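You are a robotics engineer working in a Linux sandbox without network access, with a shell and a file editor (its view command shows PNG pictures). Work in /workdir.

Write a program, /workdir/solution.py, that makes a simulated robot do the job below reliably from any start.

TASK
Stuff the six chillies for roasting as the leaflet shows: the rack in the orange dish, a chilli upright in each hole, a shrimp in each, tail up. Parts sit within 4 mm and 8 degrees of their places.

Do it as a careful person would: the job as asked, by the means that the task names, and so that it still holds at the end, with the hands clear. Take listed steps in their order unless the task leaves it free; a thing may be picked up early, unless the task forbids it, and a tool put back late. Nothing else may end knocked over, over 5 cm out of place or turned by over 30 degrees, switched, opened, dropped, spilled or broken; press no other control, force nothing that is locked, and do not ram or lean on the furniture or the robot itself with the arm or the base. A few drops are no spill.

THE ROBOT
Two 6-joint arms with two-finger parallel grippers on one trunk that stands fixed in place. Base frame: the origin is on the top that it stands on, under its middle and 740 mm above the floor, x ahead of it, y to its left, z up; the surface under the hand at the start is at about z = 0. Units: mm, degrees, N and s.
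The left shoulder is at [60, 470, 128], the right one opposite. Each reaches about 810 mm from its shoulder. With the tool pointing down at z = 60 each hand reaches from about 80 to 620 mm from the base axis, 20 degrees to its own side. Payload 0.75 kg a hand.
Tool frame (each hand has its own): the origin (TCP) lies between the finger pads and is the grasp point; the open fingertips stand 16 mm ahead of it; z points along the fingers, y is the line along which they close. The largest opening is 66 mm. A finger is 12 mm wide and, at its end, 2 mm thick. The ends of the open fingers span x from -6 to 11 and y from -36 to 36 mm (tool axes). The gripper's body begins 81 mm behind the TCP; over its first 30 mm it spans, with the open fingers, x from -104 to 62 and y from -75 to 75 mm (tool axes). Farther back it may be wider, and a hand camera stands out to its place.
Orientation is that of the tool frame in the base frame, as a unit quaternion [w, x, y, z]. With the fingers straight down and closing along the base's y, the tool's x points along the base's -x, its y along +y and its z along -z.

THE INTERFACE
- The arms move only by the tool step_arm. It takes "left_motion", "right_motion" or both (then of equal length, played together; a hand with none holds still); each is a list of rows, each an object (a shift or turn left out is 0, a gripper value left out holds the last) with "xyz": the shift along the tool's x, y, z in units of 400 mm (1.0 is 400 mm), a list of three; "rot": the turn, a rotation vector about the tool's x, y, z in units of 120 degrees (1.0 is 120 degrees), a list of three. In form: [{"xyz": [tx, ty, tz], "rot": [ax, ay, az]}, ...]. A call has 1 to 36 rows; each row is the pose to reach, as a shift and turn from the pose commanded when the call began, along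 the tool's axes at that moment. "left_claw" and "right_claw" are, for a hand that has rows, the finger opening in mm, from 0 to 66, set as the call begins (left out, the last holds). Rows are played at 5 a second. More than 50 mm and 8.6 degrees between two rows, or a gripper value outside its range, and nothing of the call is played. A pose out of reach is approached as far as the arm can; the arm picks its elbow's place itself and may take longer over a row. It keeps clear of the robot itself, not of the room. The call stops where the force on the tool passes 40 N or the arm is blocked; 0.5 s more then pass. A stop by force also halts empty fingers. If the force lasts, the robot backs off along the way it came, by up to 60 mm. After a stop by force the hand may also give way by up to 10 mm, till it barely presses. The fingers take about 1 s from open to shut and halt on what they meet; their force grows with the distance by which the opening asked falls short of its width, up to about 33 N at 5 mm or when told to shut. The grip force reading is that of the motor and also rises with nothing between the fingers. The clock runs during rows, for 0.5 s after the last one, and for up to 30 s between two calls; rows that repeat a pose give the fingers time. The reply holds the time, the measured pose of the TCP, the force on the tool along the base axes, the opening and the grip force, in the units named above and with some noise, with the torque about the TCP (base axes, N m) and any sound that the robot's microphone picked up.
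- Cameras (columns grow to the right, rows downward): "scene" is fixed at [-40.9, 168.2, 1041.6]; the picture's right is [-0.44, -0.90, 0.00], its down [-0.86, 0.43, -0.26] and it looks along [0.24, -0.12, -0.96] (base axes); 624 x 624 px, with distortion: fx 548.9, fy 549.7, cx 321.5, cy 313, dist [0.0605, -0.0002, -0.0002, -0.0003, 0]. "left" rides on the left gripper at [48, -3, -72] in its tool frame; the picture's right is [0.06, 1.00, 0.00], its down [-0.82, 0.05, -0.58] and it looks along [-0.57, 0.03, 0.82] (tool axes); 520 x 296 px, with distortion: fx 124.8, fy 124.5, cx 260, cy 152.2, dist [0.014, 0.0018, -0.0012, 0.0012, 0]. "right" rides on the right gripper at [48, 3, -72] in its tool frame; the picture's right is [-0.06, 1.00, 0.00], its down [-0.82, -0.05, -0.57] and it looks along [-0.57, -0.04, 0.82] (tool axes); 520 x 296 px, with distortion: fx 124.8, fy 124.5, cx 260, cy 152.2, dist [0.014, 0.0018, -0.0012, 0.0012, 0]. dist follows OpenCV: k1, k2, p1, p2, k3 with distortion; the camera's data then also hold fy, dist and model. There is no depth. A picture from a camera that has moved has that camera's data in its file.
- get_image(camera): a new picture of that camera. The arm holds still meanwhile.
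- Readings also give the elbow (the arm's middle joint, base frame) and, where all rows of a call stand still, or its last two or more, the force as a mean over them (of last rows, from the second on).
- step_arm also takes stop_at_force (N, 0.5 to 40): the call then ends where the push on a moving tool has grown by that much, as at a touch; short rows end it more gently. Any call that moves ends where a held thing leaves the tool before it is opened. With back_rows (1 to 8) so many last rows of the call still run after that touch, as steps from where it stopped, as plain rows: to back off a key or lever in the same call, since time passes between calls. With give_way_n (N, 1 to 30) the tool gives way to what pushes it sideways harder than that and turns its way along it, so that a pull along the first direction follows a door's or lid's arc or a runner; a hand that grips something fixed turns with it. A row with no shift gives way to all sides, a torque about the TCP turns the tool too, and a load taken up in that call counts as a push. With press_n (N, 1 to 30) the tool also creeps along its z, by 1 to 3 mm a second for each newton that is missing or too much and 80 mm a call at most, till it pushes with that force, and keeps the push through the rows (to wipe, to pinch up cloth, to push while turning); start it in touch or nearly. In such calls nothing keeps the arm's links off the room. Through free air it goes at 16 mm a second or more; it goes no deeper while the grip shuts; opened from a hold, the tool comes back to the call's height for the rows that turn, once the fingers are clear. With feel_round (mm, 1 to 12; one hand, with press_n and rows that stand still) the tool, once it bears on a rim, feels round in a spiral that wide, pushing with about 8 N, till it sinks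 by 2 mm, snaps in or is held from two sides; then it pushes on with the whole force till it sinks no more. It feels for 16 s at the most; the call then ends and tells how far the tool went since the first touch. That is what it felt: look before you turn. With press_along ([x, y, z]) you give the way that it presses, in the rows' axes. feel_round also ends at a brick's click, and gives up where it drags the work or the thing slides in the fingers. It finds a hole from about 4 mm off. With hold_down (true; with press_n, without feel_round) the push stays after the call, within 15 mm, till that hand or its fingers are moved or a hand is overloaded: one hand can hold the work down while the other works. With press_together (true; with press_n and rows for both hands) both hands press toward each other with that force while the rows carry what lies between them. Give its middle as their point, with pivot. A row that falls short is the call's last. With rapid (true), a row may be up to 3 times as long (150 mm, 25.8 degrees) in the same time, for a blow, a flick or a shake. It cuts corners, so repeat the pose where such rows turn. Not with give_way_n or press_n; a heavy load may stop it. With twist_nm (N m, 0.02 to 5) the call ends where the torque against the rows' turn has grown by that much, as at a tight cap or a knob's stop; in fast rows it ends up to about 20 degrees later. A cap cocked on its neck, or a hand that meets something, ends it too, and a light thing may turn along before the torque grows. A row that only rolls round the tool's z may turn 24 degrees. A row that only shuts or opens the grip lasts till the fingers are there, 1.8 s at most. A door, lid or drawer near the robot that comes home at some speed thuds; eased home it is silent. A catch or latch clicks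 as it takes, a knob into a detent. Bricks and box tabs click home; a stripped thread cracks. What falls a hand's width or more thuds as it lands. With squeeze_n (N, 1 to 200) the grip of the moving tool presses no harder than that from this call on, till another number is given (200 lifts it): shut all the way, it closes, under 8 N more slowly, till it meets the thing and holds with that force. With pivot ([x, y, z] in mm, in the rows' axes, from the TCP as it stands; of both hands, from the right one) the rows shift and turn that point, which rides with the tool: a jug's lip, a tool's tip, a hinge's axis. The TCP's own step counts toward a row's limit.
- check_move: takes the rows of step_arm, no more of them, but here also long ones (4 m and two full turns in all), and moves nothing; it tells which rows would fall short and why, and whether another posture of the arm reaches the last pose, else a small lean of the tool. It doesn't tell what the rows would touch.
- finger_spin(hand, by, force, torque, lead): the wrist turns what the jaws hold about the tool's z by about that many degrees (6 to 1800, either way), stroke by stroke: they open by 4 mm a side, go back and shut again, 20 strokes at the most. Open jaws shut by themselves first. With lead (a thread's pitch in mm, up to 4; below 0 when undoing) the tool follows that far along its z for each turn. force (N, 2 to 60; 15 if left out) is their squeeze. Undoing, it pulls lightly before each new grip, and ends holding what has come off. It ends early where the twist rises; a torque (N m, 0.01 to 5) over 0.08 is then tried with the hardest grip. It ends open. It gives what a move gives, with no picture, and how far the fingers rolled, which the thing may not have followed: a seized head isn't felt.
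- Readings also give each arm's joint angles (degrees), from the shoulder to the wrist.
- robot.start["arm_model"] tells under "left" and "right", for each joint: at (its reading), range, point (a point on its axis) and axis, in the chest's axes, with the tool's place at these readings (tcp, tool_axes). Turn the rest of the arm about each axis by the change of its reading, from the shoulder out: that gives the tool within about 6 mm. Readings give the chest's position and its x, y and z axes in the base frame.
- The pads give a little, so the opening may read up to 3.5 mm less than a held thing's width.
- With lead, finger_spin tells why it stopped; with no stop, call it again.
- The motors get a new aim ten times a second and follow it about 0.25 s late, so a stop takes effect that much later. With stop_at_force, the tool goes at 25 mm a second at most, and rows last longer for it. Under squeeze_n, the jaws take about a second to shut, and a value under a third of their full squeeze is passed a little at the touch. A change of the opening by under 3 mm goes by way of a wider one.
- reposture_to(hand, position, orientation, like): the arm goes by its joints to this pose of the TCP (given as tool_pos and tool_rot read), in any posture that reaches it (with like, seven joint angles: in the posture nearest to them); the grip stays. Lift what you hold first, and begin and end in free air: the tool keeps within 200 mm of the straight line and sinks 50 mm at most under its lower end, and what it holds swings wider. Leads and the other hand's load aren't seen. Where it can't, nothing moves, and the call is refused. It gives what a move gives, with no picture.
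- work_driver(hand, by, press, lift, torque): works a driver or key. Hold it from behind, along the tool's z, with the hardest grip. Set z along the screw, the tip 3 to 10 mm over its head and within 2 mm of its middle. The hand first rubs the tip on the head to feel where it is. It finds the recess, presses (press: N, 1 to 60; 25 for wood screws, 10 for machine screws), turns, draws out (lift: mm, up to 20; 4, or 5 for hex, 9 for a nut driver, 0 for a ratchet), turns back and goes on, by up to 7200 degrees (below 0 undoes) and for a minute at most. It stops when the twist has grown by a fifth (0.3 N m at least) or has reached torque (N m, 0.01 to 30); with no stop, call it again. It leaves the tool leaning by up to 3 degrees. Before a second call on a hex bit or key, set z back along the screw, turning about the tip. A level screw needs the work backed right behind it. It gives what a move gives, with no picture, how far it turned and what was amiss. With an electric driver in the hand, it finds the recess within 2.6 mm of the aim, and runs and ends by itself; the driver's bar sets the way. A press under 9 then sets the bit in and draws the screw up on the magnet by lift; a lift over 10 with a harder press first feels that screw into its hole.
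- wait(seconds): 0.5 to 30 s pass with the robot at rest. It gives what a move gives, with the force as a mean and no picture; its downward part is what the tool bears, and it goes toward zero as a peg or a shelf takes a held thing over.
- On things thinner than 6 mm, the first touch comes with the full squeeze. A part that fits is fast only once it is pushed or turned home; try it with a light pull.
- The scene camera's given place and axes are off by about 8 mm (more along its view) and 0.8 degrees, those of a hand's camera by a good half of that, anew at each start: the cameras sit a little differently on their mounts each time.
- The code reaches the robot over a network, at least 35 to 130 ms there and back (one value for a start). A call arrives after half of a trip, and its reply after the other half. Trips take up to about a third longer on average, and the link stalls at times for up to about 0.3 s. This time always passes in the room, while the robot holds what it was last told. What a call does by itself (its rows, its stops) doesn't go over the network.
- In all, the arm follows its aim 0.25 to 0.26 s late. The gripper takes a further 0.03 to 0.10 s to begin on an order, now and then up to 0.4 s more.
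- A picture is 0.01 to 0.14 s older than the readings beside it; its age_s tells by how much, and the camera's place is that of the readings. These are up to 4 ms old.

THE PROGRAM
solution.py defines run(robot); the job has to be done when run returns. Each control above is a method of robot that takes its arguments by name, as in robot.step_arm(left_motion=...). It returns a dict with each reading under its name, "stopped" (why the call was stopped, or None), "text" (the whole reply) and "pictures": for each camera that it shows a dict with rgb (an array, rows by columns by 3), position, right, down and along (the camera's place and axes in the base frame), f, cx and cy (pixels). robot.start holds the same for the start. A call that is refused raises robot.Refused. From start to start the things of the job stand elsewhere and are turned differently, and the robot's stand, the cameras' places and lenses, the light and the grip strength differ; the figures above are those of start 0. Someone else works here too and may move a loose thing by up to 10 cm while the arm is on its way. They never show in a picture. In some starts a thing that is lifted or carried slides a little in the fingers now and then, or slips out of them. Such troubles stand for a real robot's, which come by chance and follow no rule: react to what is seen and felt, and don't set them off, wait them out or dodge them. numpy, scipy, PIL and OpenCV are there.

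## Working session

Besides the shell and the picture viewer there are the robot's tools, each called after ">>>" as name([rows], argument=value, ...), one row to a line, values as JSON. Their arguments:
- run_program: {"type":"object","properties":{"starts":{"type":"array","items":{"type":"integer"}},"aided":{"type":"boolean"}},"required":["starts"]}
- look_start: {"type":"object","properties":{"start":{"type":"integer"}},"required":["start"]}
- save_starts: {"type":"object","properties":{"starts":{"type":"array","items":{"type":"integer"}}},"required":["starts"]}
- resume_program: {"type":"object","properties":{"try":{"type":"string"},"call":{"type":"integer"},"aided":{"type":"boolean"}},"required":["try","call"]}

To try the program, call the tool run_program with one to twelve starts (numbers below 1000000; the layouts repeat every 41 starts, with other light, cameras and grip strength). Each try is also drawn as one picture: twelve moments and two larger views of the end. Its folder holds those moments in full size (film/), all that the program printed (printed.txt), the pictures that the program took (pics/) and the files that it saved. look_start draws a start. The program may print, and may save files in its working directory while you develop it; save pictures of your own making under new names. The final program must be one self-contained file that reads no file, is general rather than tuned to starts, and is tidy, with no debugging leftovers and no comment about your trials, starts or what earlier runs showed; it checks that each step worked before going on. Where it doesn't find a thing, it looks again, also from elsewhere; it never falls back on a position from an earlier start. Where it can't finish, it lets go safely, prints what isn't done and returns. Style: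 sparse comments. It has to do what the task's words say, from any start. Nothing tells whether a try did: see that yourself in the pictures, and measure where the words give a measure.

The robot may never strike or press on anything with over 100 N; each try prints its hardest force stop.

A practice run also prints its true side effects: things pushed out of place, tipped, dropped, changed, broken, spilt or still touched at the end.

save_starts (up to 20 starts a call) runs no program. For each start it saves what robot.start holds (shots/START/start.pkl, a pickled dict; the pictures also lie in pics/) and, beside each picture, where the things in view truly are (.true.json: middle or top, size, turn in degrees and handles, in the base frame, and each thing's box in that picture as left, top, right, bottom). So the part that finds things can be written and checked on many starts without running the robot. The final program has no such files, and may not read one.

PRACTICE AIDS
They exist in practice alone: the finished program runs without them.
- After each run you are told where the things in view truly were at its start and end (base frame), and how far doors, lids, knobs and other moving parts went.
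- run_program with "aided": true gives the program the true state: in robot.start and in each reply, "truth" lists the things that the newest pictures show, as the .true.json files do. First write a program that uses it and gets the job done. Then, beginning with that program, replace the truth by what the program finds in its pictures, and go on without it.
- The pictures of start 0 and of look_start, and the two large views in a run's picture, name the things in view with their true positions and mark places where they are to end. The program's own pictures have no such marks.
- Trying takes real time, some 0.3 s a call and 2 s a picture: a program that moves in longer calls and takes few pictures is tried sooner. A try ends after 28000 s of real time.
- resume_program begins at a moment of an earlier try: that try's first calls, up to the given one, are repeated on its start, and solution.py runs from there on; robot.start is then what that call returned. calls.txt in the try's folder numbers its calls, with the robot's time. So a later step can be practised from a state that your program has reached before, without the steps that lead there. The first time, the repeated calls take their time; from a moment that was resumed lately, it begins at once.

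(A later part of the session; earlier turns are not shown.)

```bash
cd /workdir; cat src/arm.py src/food.py src/plan.py
```

```text
# -------------------------------------------------------------------- arms

ROW_MM, ROW_DEG = 42.0, 7.5


class Lag:
    """How far each joint rests from its command: sag and friction, learnt on the way."""

    def __init__(self):
        self.gain = np.array([[0, 0, 0.15, 0], [0, -0.13, 0.25, 0.08], [0, -0.13, 0.22, 0.07],
                              [0, -0.7, 0.15, 0], [0, -0.5, 0.18, 0], [0, 0, 0.22, 0]], float)
        spread = np.array([[0.2, 0, 0.08, 0], [0.3, 0.05, 0.15, 0.03], [0.3, 0.05, 0.15, 0.03],
                           [0.3, 0.4, 0.08, 0], [0.3, 0.4, 0.08, 0], [0.3, 0, 0.1, 0]])
        self.cov = np.array([np.diag(s ** 2) for s in spread])

    @staticmethod
    def terms(load, way):
        return np.stack([np.ones(6), load, way, way * np.abs(load)], 1)

    def predict(self, load, way):
        return (self.terms(load, way) * self.gain).sum(1)

    def learn(self, load, way, seen, moved):
        f = self.terms(load, way)
        self.cov[:, 0, 0] += 0.04 ** 2
        stuck = (seen - self.predict(load, way)) * way > 0
        for j in np.flatnonzero(moved | stuck):
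            k = self.cov[j] @ f[j] / (f[j] @ self.cov[j] @ f[j] + 0.15 ** 2)
            self.gain[j] += k * np.clip(seen[j] - f[j] @ self.gain[j], -0.8, 0.8)
            self.cov[j] -= np.outer(k, f[j] @ self.cov[j])


MOUNTS = {"left": pose(rot([-28.08, -26.41, 83.61]), [47.5, -2.85, -71.05]),
          "right": pose(rot([-26.85, -28.52, 90.22]), [47.45, 2.75, -71.75])}

# What the readings don't know: joint zeros, the foot's place and tilt, flex, the camera's seat.
ZEROS, FOOT, TILT, FLEX, SEAT = slice(0, 6), slice(6, 9), slice(9, 11), slice(11, 15), slice(15, 21)
ERROR_SPREAD = np.array([1.5, 1, 1, 4, 1.5, 3.5, 3, 3, 1.2, 0.4, 0.4, 0.04, 0.06, 0.35, 0.35, 0.3, 0.3, 0.3, 3, 3, 6])


def twist(x):
    return pose(rot(x[:3]), x[3:6])


def turn_columns(C, ways, points):
    """The camera's motion, in its own axes, per degree of turn about these lines."""
    return np.vstack([(ways @ C[:3, :3]).T, np.radians(np.cross(ways, C[:3, 3] - points) @ C[:3, :3]).T])


def shift_columns(C):
    return np.vstack([np.zeros((3, 3)), C[:3, :3].T])


class Arm:
    """Joint angles are the motors' readings; poses are true ones, as far as `error` is known."""

    def __init__(self, robot, side):
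        self.robot, self.side, self.chain = robot, side, Chain(side)
        self.error = np.zeros(21)
        self.lag = Lag()
        self.held, self.load = None, 0.0
        self.take(robot.start)
        self.forget_command()

    def take(self, reply):
        side = self.side
        self.reply = reply
        read = pose(Rotation.from_quat(np.roll(reply[side + "_tool_rot"], -1)).as_matrix(), reply[side + "_tool_pos"])
        self.q = self.chain.nearest(read, np.delete(reply[side + "_joint angles"], 2))
        self.opening = reply[side + "_opening"]

    def forget_command(self):
        self.way = np.zeros(6)
        self.command = self.chain.forward(self.q + self.lag.predict(self.chain.weight(self.q, self.load), self.way))

    def foot(self, error):
        R, ground = rot(np.r_[error[TILT], 0]), self.chain.shoulder * [1, 1, 0]
        return pose(R, ground + error[FOOT] - R @ ground)

    def bent(self, q, error):
        return q + error[ZEROS] + np.r_[0, error[FLEX], 0] * self.chain.weight(q)

    def tool(self, q, error=None):
        error = self.error if error is None else error
        return self.foot(error) @ self.chain.forward(self.bent(q, error))

    @property
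    def T(self):
        return self.tool(self.q)

    @property
    def mount(self):
        return MOUNTS[self.side] @ twist(self.error[SEAT])

    def camera(self, q, error):
        """The camera's pose, and how it moves with each entry of `error`."""
        C = self.tool(q, error) @ MOUNTS[self.side] @ twist(error[SEAT])
        F = self.foot(error)
        ways, points = self.chain.axes(self.bent(q, error))
        joints = turn_columns(C, ways @ F[:3, :3].T, apply(F, points))
        tilt = turn_columns(C, np.eye(3)[:2], self.chain.shoulder * [1, 1, 0])
        return C, np.hstack([joints, shift_columns(C), tilt, (joints * self.chain.weight(q))[:, 1:5], np.eye(6)])

    def solve(self, T, margin=6.0):
        """Readings that give this pose, with the wrist bent the usual way; None if there are none."""
        q = self.chain.solve(inv(self.foot(self.error)) @ T)
        if q is None:
            return None
        q = 2 * q - self.bent(q, self.error)
        return q if np.all(q > LIMITS[:, 0] + margin) and np.all(q < LIMITS[:, 1] - margin) else None

    def play(self, poses, **options):
        rows = []
        for P in poses:
            D = inv(self.command) @ P
            rows.append({"xyz": (D[:3, 3] / 400).tolist(), "rot": (rotvec(D[:3, :3]) / 120).tolist()})
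        self.take(self.robot.step_arm(**{self.side + "_motion": rows}, **options))
        self.command = poses[-1]
        if self.reply["stopped"]:
            self.forget_command()
        return not self.reply["stopped"]

    def follow(self, path, free=True, rest=1, **options):
        """Go through these joint angles, leading each joint by its lag. False if the arm was stopped."""
        begin, last, way = self.q, self.q, self.way
        before, poses = self.chain.nearest(self.command, self.q), []
        for q in path:
            going = np.abs(q - last) > 0.06
            way, last = np.where(going, np.sign(q - last), way), np.where(going, q, last)
            aim = q + self.lag.predict(self.chain.weight(q, self.load), way)
            if len(path) == 1 and np.abs(q - begin).max() < 2:
                onward = np.where(way == self.way, before + 1.2 * (q - begin), aim)
                aim = np.where(going, onward, before)
            poses += self.rows_between(before, aim)
            before = aim
        poses += poses[-1:] * rest
        for i in range(0, len(poses), 36):
            if not self.play(poses[i:i + 36], **options):
                return False
        self.way = way
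        if free:
            self.lag.learn(self.chain.weight(self.q, self.load), way, before - self.q, (self.q - begin) * way > 0.1)
        return True

    def rows_between(self, a, b):
        n = max(1, int(np.ceil(np.abs(b - a).max() / 9)))
        while True:
            poses = [self.chain.forward(a + (b - a) * i / n) for i in range(n + 1)]
            worst = np.max([np.divide(gap(A, B), (ROW_MM, ROW_DEG)) for A, B in zip(poses, poses[1:])])
            if worst <= 1:
                return poses[1:]
            n = max(n + 1, int(n * worst))

    def line(self, T, step=15.0, start=None):
        """Joint angles along a straight line to T; None if a part of it is out of reach."""
        start = self.T if start is None else start
        mm, deg = gap(start, T)
        n = int(max(1, np.ceil(mm / step), np.ceil(deg / 6)))
        path = [self.solve(blend(start, T, (i + 1) / n), 1.0) for i in range(n)]
        return None if any(q is None for q in path) else path

    def settle(self, T, within=1.5, point=(0, 0, 0)):
        """Close in on a pose, judged at a point of the tool. The outer joints, which stick least, make up small misses."""
        def miss():
            now = self.T
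            return np.r_[apply(T, point) - apply(now, point), rotvec(T[:3, :3] @ now[:3, :3].T)]

        for slack in (1, 1, 1.2, 1.6, 2, 2.4):
            mm, deg = np.linalg.norm(miss().reshape(2, 3), axis=1)
            if mm < slack * within and deg < slack * 1.5:
                break
            ways, points = self.chain.axes(self.q)
            J = np.vstack([np.radians(np.cross(ways, apply(self.T, point) - points)).T, ways.T])
            J = J * ([1, 1, 1, 1, 1, 1] if mm > 4 or deg > 1.5 else [0, 0, 1, 1, 1, 1])
            if not self.follow([self.q + np.linalg.solve(J.T @ J + 0.05 * np.eye(6), J.T @ miss())]):
                return False
        return True

    def grip(self, opening, squeeze=200, rows=4):
        self.play([self.command] * rows, squeeze_n=squeeze, **{self.side + "_claw": opening})
        return self.opening


# ------------------------------------------------------------------- parts

FLOOR = 4.0

@dataclass(eq=False)
class Hold:
    """A way to grip: where on the part, and how far in from the fingertips."""
    frame: np.ndarray
    depth: float
    opening: float
    width: tuple
    release: float
    squeeze: float
    drops: tuple
    leans: tuple
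    aside: float = 0.0
    cost: float = 0.0


class Rack:
    name, colour, bar, mass = "rack", None, 0.6, 0.35
    top = Hold(pose(None, [0, 0, DECK]), 12, 48, (22, 36), 42, 200, (0,), range(-30, 31, 5))
    balls = np.array([[x, y, z, 4] for x in np.linspace(-90, 90, 7) for y in (-55, 0, 55) for z in (4, 38)], float)

    @staticmethod
    def outline(eye):
        return EDGES["rack"], np.zeros(len(EDGES["rack"]), bool)


class Food:
    mass = 0.02

    def __init__(self):
        self.balls, self.outline, self.board = self.shape.balls, self.shape.outline, self.name + " board"

    def seat(self, hole):
        """Its place in the rack's frame, with its x pointing outward."""
        x, y, _ = HOLES[hole]
        return flat_pose(x, y, 90 * np.sign(y), self.level)

    def lying(self, x, y, yaw, rest, ground):
        turn, height = self.rests[rest]
        R = rot([0, 0, yaw]) @ rot(turn)
        return pose(R, [x, y, ground + height] - R @ self.middle)

    def centre(self, T):
        return apply(T, self.middle)

    def guesses(self, view, ground, cell=2.0):
        """Where such things seem to lie, as (score, x, y, yaw, rest), best first."""
        found, (x, y) = [], stencil_grid(56, cell)
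        low, high = view.C[:2, 3] - 300, view.C[:2, 3] + 300
        for rest in range(len(self.rests)):
            T = self.lying(0, 0, 0, rest, 0)
            centres = apply(T, self.shape.centres)
            out = np.hypot(x[..., None] - centres[:, 0], y[..., None] - centres[:, 1]) - self.shape.radii
            stencils = self.stencils(out.min(axis=2) < 0, np.abs(out.min(axis=2) - 6) < 4, out.argmin(axis=2))
            edges = self.outline(apply(inv(T), 400 * UP))[0] @ T[:3, :3].T + [T[:3, 3], [0, 0, 0]]
            hits = view.scan(stencils, edges, ground + self.rests[rest][1], cell, range(0, 360, 10), low, high, 30)
            found += [(*hit, rest) for hit in hits if hit[0] > 0.3]
        return sorted(found, reverse=True)[:12]


class Chilli(Food):
    """Its frame has the tip for its origin and z toward the mouth."""
    name, shape, colour, bar = "chilli", chilli_shape(), "yellow", 0.62
    middle, rests, level, turns = (0, 0, 44), [([0, 81, 0], 14.3)], 0.0, (0, 180)
    sides = (Hold(pose(None, [0, 0, 60]), 7, 52, (27, 38), 43, 15, (3,), range(20, 46, 5)),
             Hold(pose(None, [0, 0, 68]), 3, 18, (1, 10), 14, 15, (3,), (45, 50, 55), aside=13, cost=40))
    top = Hold(pose(None, [0, 0, 62]), 5, 46, (27, 38), 43, 12, (1.5,), range(-30, 31, 10))

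    @staticmethod
    def stencils(inside, outside, ring):
        return {"yellow": balanced(inside, outside)}


class Shrimp(Food):
    """Its frame has the head's end for its origin, z along the straight part and x toward the tail."""
    name, shape, colour, bar = "shrimp", shrimp_shape(), None, 0.8
    middle, rests, level, turns = (18, 0, 32), [([-92, 0, 0], 8.3), ([92, 0, 0], 8.3)], 33.5, (0,)
    sides = (Hold(pose(rot([0, 6, 0]), [0, 0, 37]), 3, 36, (10, 21), 28, 12, (9, 12, 15, 18, 21), range(25, 46, 5)),)
    top = Hold(pose(None, [5, 0, 50]), 6, 32, (9, 21), 30, 15, (2,), range(-30, 31, 10))

    @staticmethod
    def stencils(inside, outside, ring):
        body, tail = inside & (ring <= 25), inside & (ring > 25)
        return {"flesh": balanced(body, outside, 0.65), "red": balanced(tail, body, 0.35)}


RACK, CHILLI, SHRIMP = Rack(), Chilli(), Shrimp()


class Part:
    """Its pose is kept against what carries it: a board, the rack, a hand or the top itself."""

    def __init__(self, kind, carrier, T):
        self.kind, self.hole, self.hold = kind, None, None
        self.put(T, carrier)

    def put(self, T, carrier=None):
        self.carrier = carrier or self.carrier
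        self.local = inv(self.carrier()) @ T

    @property
    def T(self):
        return self.carrier() @ self.local

    @property
    def centre(self):
        return self.kind.centre(self.T)


# ---------------------------------------------------------------- planning

def pad(depth):
    """The middle of the finger pads, this far from their tips, in the tool's frame."""
    return np.array([4.4 - 0.085 * depth, 0, 16 - depth])


def tool_at(axes, point, depth):
    return pose(axes, point - axes @ pad(depth))


def side_grips(hold, T, leans):
    """Poses of the tool, in a lying part's frame, with the fingers leaning toward its lower end."""
    H = T @ hold.frame
    across = hold.aside * unit(np.cross(UP, H[:3, 2]))
    return {(way, side, lean): inv(T) @ tool_at(tool_axes(bearing(-way * H[:3, 2]), way * lean), H[:3, 3] + side * across, hold.depth)
            for way in (1, -1) for side in ((1, -1) if hold.aside else (0,)) for lean in leans}


def top_grips(hold):
    """Leans and poses of the tool, in a standing part's frame."""
    return [(lean, tool_at(tool_axes(head, lean), hold.frame[:3, 3], hold.depth)) for head in (0, 180) for lean in hold.leans]


def backed(T, mm):
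    return shifted(T, -mm * T[:3, 2])


def clearance(arm, room, q, balls):
    return room.gaps(arm_balls(arm, q, balls)).min()


def strain(q):
    """Zero in easy postures, growing toward a straight wrist, a straight elbow and the joints' ends."""
    near = [35 - q[4], q[4] - 108, 45 - q[2], abs(q[3]) - 120, abs(q[5]) - 150]
    return float((np.maximum(near, 0) ** 2).sum() / 60)


def ease(arm, room, poses, opening, jump=50):
    """How well the arm takes the worst of these poses: zero at best, minus infinity where it can't."""
    worst, balls, last = 0.0, hand_balls(opening), None
    for T in poses:
        q = arm.solve(T)
        if q is None or (last is not None and np.abs(q - last).max() > jump):
            return -np.inf
        gaps = room.gaps(arm_balls(arm, q, balls))
        fingers, body = gaps[:FINGERS].min(), gaps[FINGERS:].min()
        if fingers < 1 or body < 4:
            return -np.inf
        worst, last = min(worst, 2 * min(fingers - 5, 0) + min(body - 15, 0) - strain(q)), q
    return worst


def route_is_clear(arm, room, route, balls):
    """Away from its ends a route needs more room than the ends themselves have."""
    ends = [(arm.chain.forward(q)[:3, 3], clearance(arm, room, q, balls) - 2) for q in (route[0], route[-1])]
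    for a, b in zip(route, route[1:]):
        n = int(np.ceil(np.abs(b - a) @ [9, 9, 8, 4, 4, 2] / 25))
        for i in range(n):
            q = a + (b - a) * (i + 0.5) / n
            here = arm.chain.forward(q)[:3, 3]
            if clearance(arm, room, q, balls) < min(20, *(free + 0.2 * np.linalg.norm(here - end) for end, free in ends)):
                return False
    return True


def find_route(arm, room, goal, balls):
    """Joint angles to pass on the way to `goal`; None if no way is clear."""
    def lifted(q, by):
        higher = arm.solve(shifted(arm.tool(q), by * UP), 2.0)
        return q if higher is None else higher

    start = arm.q
    routes = [[start, goal]]
    for by in (30, 70, 120):
        a, b = lifted(start, by), lifted(goal, by)
        routes += [[start, lifted((start + goal) / 2, by), goal], [start, a, b, goal], [start, a, lifted((a + b) / 2, by), b, goal]]
    rng = np.random.default_rng(0)
    for _ in range(60):
        a, b = lifted(start, rng.uniform(0, 90)), lifted(goal, rng.uniform(0, 90))
        via = (a + b) / 2 + rng.normal([0, -15, 0, 0, 10, 0], [15, 12, 15, 20, 15, 20])
        routes.append([start, a, np.clip(via, [-170, -95, 25, -170, 20, -170], [170, 60, 150, 170, 120, 170]), b, goal])
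    return next((route[1:] for route in routes if route_is_clear(arm, room, route, balls)), None)


def gaze(arm, room, balls, target, distance, head, toward=0.0, slant=0.0, tip=0.0):
    """Joint angles that put `target` high in the picture, or `tip` degrees lower, as near to the wish as the arm allows."""
    away = unit((target - arm.chain.shoulder) * [1, 1, 0])
    wish = np.tan(np.radians(slant)) * heading(toward) - UP
    options = [(2 * abs(out) + 2 * abs(1 - scale) + abs(turn) / 60, out, scale, turn)
               for out in (0, 0.2, -0.2, 0.4, -0.4, 0.7, 1.0) for scale in (1, 0.85, 1.15, 0.7, 1.4) for turn in (0, 30, -30, 60, -60, 180)]
    for _, out, scale, turn in sorted(options):
        z = unit(wish + out * away)
        y = unit(np.cross(z, heading(head + turn)))
        R = np.c_[np.cross(y, z), y, z] @ rot([0, tip, 0])
        q = arm.solve(pose(R, target - scale * distance * z - R @ [56, 0, -72]), 8.0)
        if q is not None and strain(q) < 3 and clearance(arm, room, q, balls) > 25:
            return q
    return None
```

```bash
cd /workdir; cat src/kin.py src/room.py src/shapes.py
```

```text
from collections import namedtuple
from dataclasses import dataclass
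from functools import cached_property, partial
from itertools import chain, product

import cv2
import numpy as np
from scipy import ndimage
from scipy.spatial.distance import cdist
from scipy.spatial.transform import Rotation

UP = np.array([0.0, 0.0, 1.0])


# ---------------------------------------------------------------- geometry

def unit(v):
    v = np.asarray(v, float)
    return v / np.linalg.norm(v, axis=-1, keepdims=True)


def rot(vec_deg):
    return cv2.Rodrigues(np.radians(np.asarray(vec_deg, float)))[0]


def rotvec(R):
    return Rotation.from_matrix(R).as_rotvec(degrees=True)


def pose(R=None, p=(0, 0, 0)):
    T = np.eye(4)
    if R is not None:
        T[:3, :3] = R
    T[:3, 3] = p
    return T


def inv(T):
    return pose(T[:3, :3].T, -T[:3, :3].T @ T[:3, 3])


def apply(T, pts):
    return np.asarray(pts, float) @ T[:3, :3].T + T[:3, 3]


def shifted(T, d):
    return pose(T[:3, :3], T[:3, 3] + d)


def heading(deg):
    return np.array([np.cos(np.radians(deg)), np.sin(np.radians(deg)), 0.0])


def bearing(v):
    return float(np.degrees(np.arctan2(v[1], v[0])))


def wrap(deg, period=360.0):
    return (deg + period / 2) % period - period / 2


def angle(a, b):
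    return float(np.degrees(np.arccos(np.clip(unit(a) @ unit(b), -1, 1))))


def flat_pose(x, y, yaw, z=0.0):
    return pose(rot([0, 0, yaw]), [x, y, z])


def tool_axes(head, lean):
    """Fingers down, the tool's x along `head`, the fingers swung toward it by `lean`."""
    return rot([0, 0, head]) @ rot([0, -lean, 0]) @ np.diag([1.0, -1.0, -1.0])


def blend(A, B, s):
    turn = rotvec(A[:3, :3].T @ B[:3, :3])
    return pose(A[:3, :3] @ rot(turn * s), A[:3, 3] + (B[:3, 3] - A[:3, 3]) * s)


def gap(A, B):
    return np.linalg.norm(A[:3, 3] - B[:3, 3]), np.linalg.norm(rotvec(A[:3, :3].T @ B[:3, :3]))


# -------------------------------------------------------------- kinematics

UPPER, FORE, HAND, KINK = 305.9, 300.0, 199.7, 11.31
LIMITS = np.array([[-175, 175], [-104, 70], [2, 178], [-175, 175], [-105, 126], [-175, 175]], float)
FLANGE = np.array([[0, 0, 1], [0, 1, 0], [-1, 0, 0]], float)


class Chain:
    def __init__(self, side):
        s = 1.0 if side == "left" else -1.0
        self.shoulder = np.array([60.0, 470.0 * s, 128.0])
        self.signs = np.array([-s, 1, 1, -s, 1, -s])

    def frames(self, q):
        a = np.asarray(q, float) * self.signs
        R1 = rot([0, 0, a[0]])
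        elbow = self.shoulder + R1 @ rot([0, a[1] + KINK, 0]) @ [0, 0, UPPER]
        R3 = R1 @ rot([0, a[1] + a[2] - 90, 0])
        wrist = elbow + R3[:, 0] * FORE
        R6 = R3 @ rot([a[3], 0, 0]) @ rot([0, a[4], 0]) @ rot([a[5], 0, 0])
        return elbow, wrist, pose(R6 @ FLANGE, wrist + R6[:, 0] * HAND)

    def forward(self, q):
        return self.frames(q)[2]

    def axes(self, q):
        """Each joint's axis and a point on it."""
        a = np.asarray(q, float) * self.signs
        elbow, wrist, T = self.frames(q)
        R1 = rot([0, 0, a[0]])
        R4 = R1 @ rot([0, a[1] + a[2] - 90, 0]) @ rot([a[3], 0, 0])
        ways = np.array([UP, R1[:, 1], R1[:, 1], R4[:, 0], R4[:, 1], T[:3, 2]]) * self.signs[:, None]
        return ways, np.array([self.shoulder, self.shoulder, elbow, wrist, wrist, wrist])

    def weight(self, q, load=0.0):
        """The torque on each joint, in N m, of the arm's own weight and of a load in kg."""
        ways, points = self.axes(q)
        elbow, wrist, T = self.frames(q)
        places = np.array([(self.shoulder + elbow) / 2, (elbow + wrist) / 2, wrist, apply(T, [-10, 0, -115]), apply(T, [4, 0, 15])])
        carried = np.array([0.8, 0.35, 0.45, 0.75, load]) * (np.arange(6)[:, None] <= [1, 2, 2, 5, 5])
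        lever = np.einsum("jm,jmk->jk", carried, places[None] - points[:, None])
        return (lever[:, 0] * ways[:, 1] - lever[:, 1] * ways[:, 0]) * 0.0098

    def nearest(self, T, q):
        """The joint angles near q that give this pose."""
        q = np.array(q, float)
        for _ in range(3):
            ways, points = self.axes(q)
            now = self.forward(q)
            J = np.vstack([np.radians(np.cross(ways, now[:3, 3] - points)).T, 3 * ways.T])
            miss = np.r_[T[:3, 3] - now[:3, 3], 3 * rotvec(T[:3, :3] @ now[:3, :3].T)]
            q += np.linalg.solve(J.T @ J + 0.01 * np.eye(6), J.T @ miss)
        return q

    def solve(self, T):
        w = T[:3, 3] - T[:3, 2] * HAND - self.shoulder
        d = np.linalg.norm(w)
        if not 120 < d < UPPER + FORE - 8:
            return None
        bend = np.degrees(np.arccos((d * d - UPPER ** 2 - FORE ** 2) / (2 * UPPER * FORE)))
        inner = np.degrees(np.arccos((d * d + UPPER ** 2 - FORE ** 2) / (2 * d * UPPER)))
        a = [bearing(w), np.degrees(np.arccos(w[2] / d)) - inner - KINK, bend + KINK]
        M = (rot([0, 0, a[0]]) @ rot([0, a[1] + a[2] - 90, 0])).T @ T[:3, :3] @ FLANGE.T
        wrist = np.degrees([np.arctan2(M[1, 0], -M[2, 0]), np.arccos(np.clip(M[0, 0], -1, 1)), np.arctan2(M[0, 1], M[0, 2])])
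        return np.r_[a, wrist] * self.signs if wrist[1] > 8 else None


# --------------------------------------------------------------- clearance

def finger_points(opening):
    back = np.array([0, 6, 12, 19, 26, 34, 42, 52, 62, 74, 86, 97.0])
    lo, hi = -0.7 - 0.37 * back, 9.5 + 0.2 * back
    inner, outer = 0.1 * back, 1.5 + 0.41 * back
    ring = [np.c_[lo + (hi - lo) * u, opening / 2 + y, 16 - back] for u in (0, 0.5, 1) for y in (inner, outer)]
    one = np.vstack(ring)
    return np.vstack([one, one * [1, -1, 1]])


HAND_BALLS = np.array(
    [[x, y, -97, 17] for x in (-20, 12) for y in (-50, -25, 0, 25, 50)]
    + [[x, y, z, 15] for x, z in ((-92, -108), (-72, -100), (-80, -122), (-48, -112)) for y in (-10, 10)]
    + [[48, 0, -72, 17], [40, 0, -92, 15], [0, 0, -130, 38], [0, 0, -165, 35], [0, 0, -200, 42]], float)


FINGERS = len(finger_points(0))


def hand_balls(opening):
    return np.vstack([np.c_[finger_points(opening), np.zeros(FINGERS)], HAND_BALLS])


def arm_balls(arm, q, balls):
    elbow, wrist, T = arm.chain.frames(q + arm.error[ZEROS])
    F = arm.foot(arm.error)
    T = F @ T
    fore = wrist + (elbow - wrist) * np.linspace(0.15, 1, 6)[:, None]
    return np.vstack([np.c_[apply(T, balls[:, :3]), balls[:, 3]], np.c_[fore, np.full(6, 42.0)]])


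def shaded(eye, pts, balls, both_ways=False):
    """Which points have one of these balls between them and the eye."""
    rays, spots = unit(pts - eye), balls[:, :3] - eye
    along = rays @ spots.T
    hit = (spots * spots).sum(1) - along ** 2 < np.maximum(balls[:, 3], 0) ** 2
    return (hit & (both_ways | (along < np.linalg.norm(pts - eye, axis=1)[:, None]))).any(axis=1)


def placed(T, balls, margin=0.0):
    return np.c_[apply(T, balls[:, :3]), balls[:, 3] + margin]


class Room:
    """Boxes, balls and round posts that stand in the way of a hand or of a line of sight."""

    def __init__(self):
        self.boxes, self.posts, self.balls = [], [], np.zeros((0, 4))

    def box(self, T, low, high):
        low, high = np.asarray(low, float), np.asarray(high, float)
        self.boxes.append((inv(T), (low + high) / 2, (high - low) / 2))

    def add(self, balls):
        self.balls = np.vstack([self.balls, balls])

    def gaps(self, balls):
        pts = balls[:, :3]
        d = pts[:, 2].copy()
        beyond = [np.abs(apply(Ti, pts) - middle) - half for Ti, middle, half in self.boxes]
        beyond += [np.c_[np.hypot(pts[:, 0] - x, pts[:, 1] - y) - radius, pts[:, 2] - top] for x, y, radius, top in self.posts]
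        for e in beyond:
            d = np.minimum(d, np.linalg.norm(np.maximum(e, 0), axis=1) + np.minimum(e.max(axis=1), 0))
        if len(self.balls):
            d = np.minimum(d, (cdist(pts, self.balls[:, :3]) - self.balls[:, 3]).min(axis=1))
        return d - balls[:, 3]

    def hides(self, eye, pts):
        hidden = shaded(eye, pts, self.balls + [0, 0, 0, 2])
        for Ti, middle, half in self.boxes:
            start = apply(Ti, eye) - middle
            ray = apply(Ti, pts) - middle - start + 1e-9
            a, b = (-half - start) / ray, (half - start) / ray
            enter, leave = np.minimum(a, b).max(axis=1), np.maximum(a, b).min(axis=1)
            hidden |= (enter < leave) & (enter > 0) & (enter < 1)
        return hidden


# ------------------------------------------------------------------ shapes

LENGTH, MOUTH, BORE = 72.0, 16.0, 13.7


class Shape:
    """Rings strung along a line in the x-z plane; `radii` lie in that plane and `widths` across it."""

    def __init__(self, x, z, radii, widths, bore=None):
        self.centres, self.radii, self.bore = np.c_[x, 0 * x, z], radii, bore
        self.stretch = np.c_[np.ones(len(x)), widths / radii, np.ones(len(x))]
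        step = np.gradient(self.centres, axis=0)
        self.along, self.slope = unit(step), np.gradient(np.maximum(radii, widths)) / np.linalg.norm(step, axis=1)
        self.balls = np.c_[self.centres, np.maximum(radii, widths)][1:-1:3]
        if bore:
            self.balls = np.vstack([self.balls[:-1], np.c_[self.ring(-1, 8, radii[-1] - 3)[:, 0] - [0, 0, 4], np.full(8, 4.5)]])

    def flanks(self, eye):
        """Where lines of sight graze the body: points and outward normals."""
        d = (eye - self.centres) / self.stretch
        ahead = (d * self.along).sum(1)
        across = d - ahead[:, None] * self.along + 1e-9
        c = (self.radii + self.slope * ahead) / np.linalg.norm(across, axis=1)
        u, s = unit(across), np.sqrt(np.maximum(1 - c * c, 0))
        out = []
        for side in (1, -1):
            radial = c[:, None] * u + side * s[:, None] * np.cross(self.along, u)
            normal = unit((radial - self.slope[:, None] * self.along) / self.stretch)
            out.append(np.stack([self.centres + self.radii[:, None] * radial * self.stretch, normal], 1)[s > 0.3])
        return np.vstack(out)

    def ring(self, k, n, radius=None):
        a = 2 * np.pi * (np.arange(n) + 0.5) / n
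        radial = np.cos(a)[:, None] * np.cross([0, 1, 0], self.along[k]) + np.sin(a)[:, None] * [0, 1, 0]
        return np.stack([self.centres[k] + (radius or self.radii[k]) * radial * self.stretch[k], unit(radial / self.stretch[k])], 1)

    def end(self, k, n, eye):
        """The part of an end's rim that lies on the outline."""
        ring, out = self.ring(k, n), self.along[k] * (1 if k else -1)
        sight = unit(eye - ring[:, 0])
        side, facing = ((ring[:, 1] - self.slope[k] * self.along[k]) * sight).sum(1), sight @ out
        normal = unit(np.abs(facing)[:, None] * ring[:, 1] + np.abs(side)[:, None] * out + 1e-9)
        return np.stack([ring[:, 0], normal], 1)[side * facing < 0]

    def outline(self, eye):
        """Edges as points and directions, and which of them lie inside a bright rim."""
        open_end = self.bore and unit(eye - self.centres[-1])[2] > 0.25
        surface = np.vstack([self.flanks(eye), self.end(0, 8, eye), self.end(-1, 28 if self.bore else 6, eye)])
        edges = np.stack([surface[:, 0], unit(np.cross(eye - surface[:, 0], surface[:, 1]))], 1)
        if not self.bore:
            edges = edges[~shaded(eye, edges[:, 0], np.c_[self.centres, self.radii - 1.5], both_ways=True)]
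        elif open_end:
            edges = np.vstack([edges[edges[:, 0, 2] < LENGTH - 1], circle(self.centres[-1], self.bore, 30) * [[1], [-1]]])
        return edges, (edges[:, 0, 2] > LENGTH - 1) & bool(open_end)


def chilli_shape(radii=(1.1, 3.1, 6.4, 9.3, 12.2, 14.9, 16.9, MOUTH), bore=BORE, start=1.0):
    z = np.linspace(start, LENGTH, 22)
    radii = np.interp(z, (0, 3.5, 10, 20, 30, 45, 60, LENGTH), radii)
    return Shape(0 * z, z, radii, radii, bore)


def shrimp_shape(radii=(6, 7.9, 8.6, 8.6, 8.2, 7, 5.7, 3.9, 3.2, 2), widths=(4.2, 5.3, 6), line=(36.0, 24.3, 90.0, 93.1, 0.9)):
    straight, bend, sweep, length, start = line
    s = np.linspace(start, length, 33)
    a = np.clip((s - straight) / bend, 0, np.radians(sweep))
    rest = s - straight - a * bend
    x, z = bend * (1 - np.cos(a)) + rest * np.sin(a), straight + bend * np.sin(a) + rest * np.cos(a)
    knots, s = (0, 5, 14, 25, 37, 50, 62, 73, 82, 94), np.linspace(0, 94, 33)
    return Shape(x, z, np.interp(s, knots, radii), np.interp(s, knots, [*radii[:7], *widths]))


Fit = namedtuple("Fit", "T count quality")


def fit(outline, guess, pivot, spread, sights, colour=None, search=True):
    """Lay an outline on pictures, turning and shifting it about the frame `pivot` within `spread`.

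    `sights` pairs each view with a test for hidden points; `colour` is one that fills the outline."""
    spread, local, z = np.asarray(spread, float), inv(pivot) @ guess, np.zeros(6)

    def traces(z):
        T = pivot @ twist(z * spread) @ local
        for view, hidden in sights:
            edges, rim = outline(apply(inv(T), view.C[:3, 3]))
            pts, px, normal = view.trace(edges, inv(view.C) @ T)
            ok = view.clear(px, 2) & (pts[:, 2] > 0.4 * np.linalg.norm(pts, axis=1)) & ~hidden(view.C[:3, 3], apply(T, edges[:, 0]))
            if ok.any():
                yield view, edges[ok], rim[ok], pts[ok], px[ok], normal[ok]

    def filling(view, rim, pts, px, normal):
        if colour is None:
            return 0.0
        inward = normal * view.focal[0] / pts[:, 2:]
        contrast = sum(np.sign(mm) * sample(view.likeness[colour], px + mm * inward) for mm in (-5, -2, 2, 5))
        return 0.5 * contrast[..., ~rim].sum(-1) * len(rim) / max(np.sum(~rim), 20)

    def score(Z):
        turns = Rotation.from_rotvec(Z[:, :3] * spread[:3], degrees=True).as_matrix().transpose(0, 2, 1)
        total = np.zeros(len(Z))
        for view, edges, rim, pts, _, normal in seen:
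            px = view.pixels(apply(pivot, apply(local, edges[:, 0]) @ turns + (Z[:, 3:] * spread[3:])[:, None]))
            total += view.edge_strength(px, normal).sum(1) + filling(view, rim, pts, px, normal)
        return total / 2

    if search:
        seen = list(traces(z))
        z = best_of_draws(score, 1.3 * np.eye(6), rounds=5, draws=200)
    for reach in (3, 3, 2, 2, 1.5):
        H, g, count, merit = np.eye(6), -z, 0, 0.0
        centre = apply(pivot, z[3:] * spread[3:])
        for view, _, rim, pts, px, normal in traces(z):
            offset, contrast = np.where(rim, find_edges(view.glow, px, normal, reach), find_edges(view.soft, px, normal, reach))
            moves = np.c_[turn_columns(view.C, pivot[:3, :3].T, centre), shift_columns(view.C) @ pivot[:3, :3]]
            J = -view.slopes(pts, normal) @ moves * spread
            weight = (contrast > 0.07) / (1 + (4 * offset / reach) ** 2)
            H, g, count = H + J.T @ (J * weight[:, None]), g + J.T @ (weight * offset), count + len(px)
            met = np.sum((contrast > 0.07) & (np.abs(offset) < 0.9))
            merit += met if colour is None else 0.5 * met + 0.7 * filling(view, rim, pts, px, normal)
        z = z + np.linalg.solve(H, g)
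    return Fit(pivot @ twist(z * spread) @ local, count, merit / max(count, 1))
```

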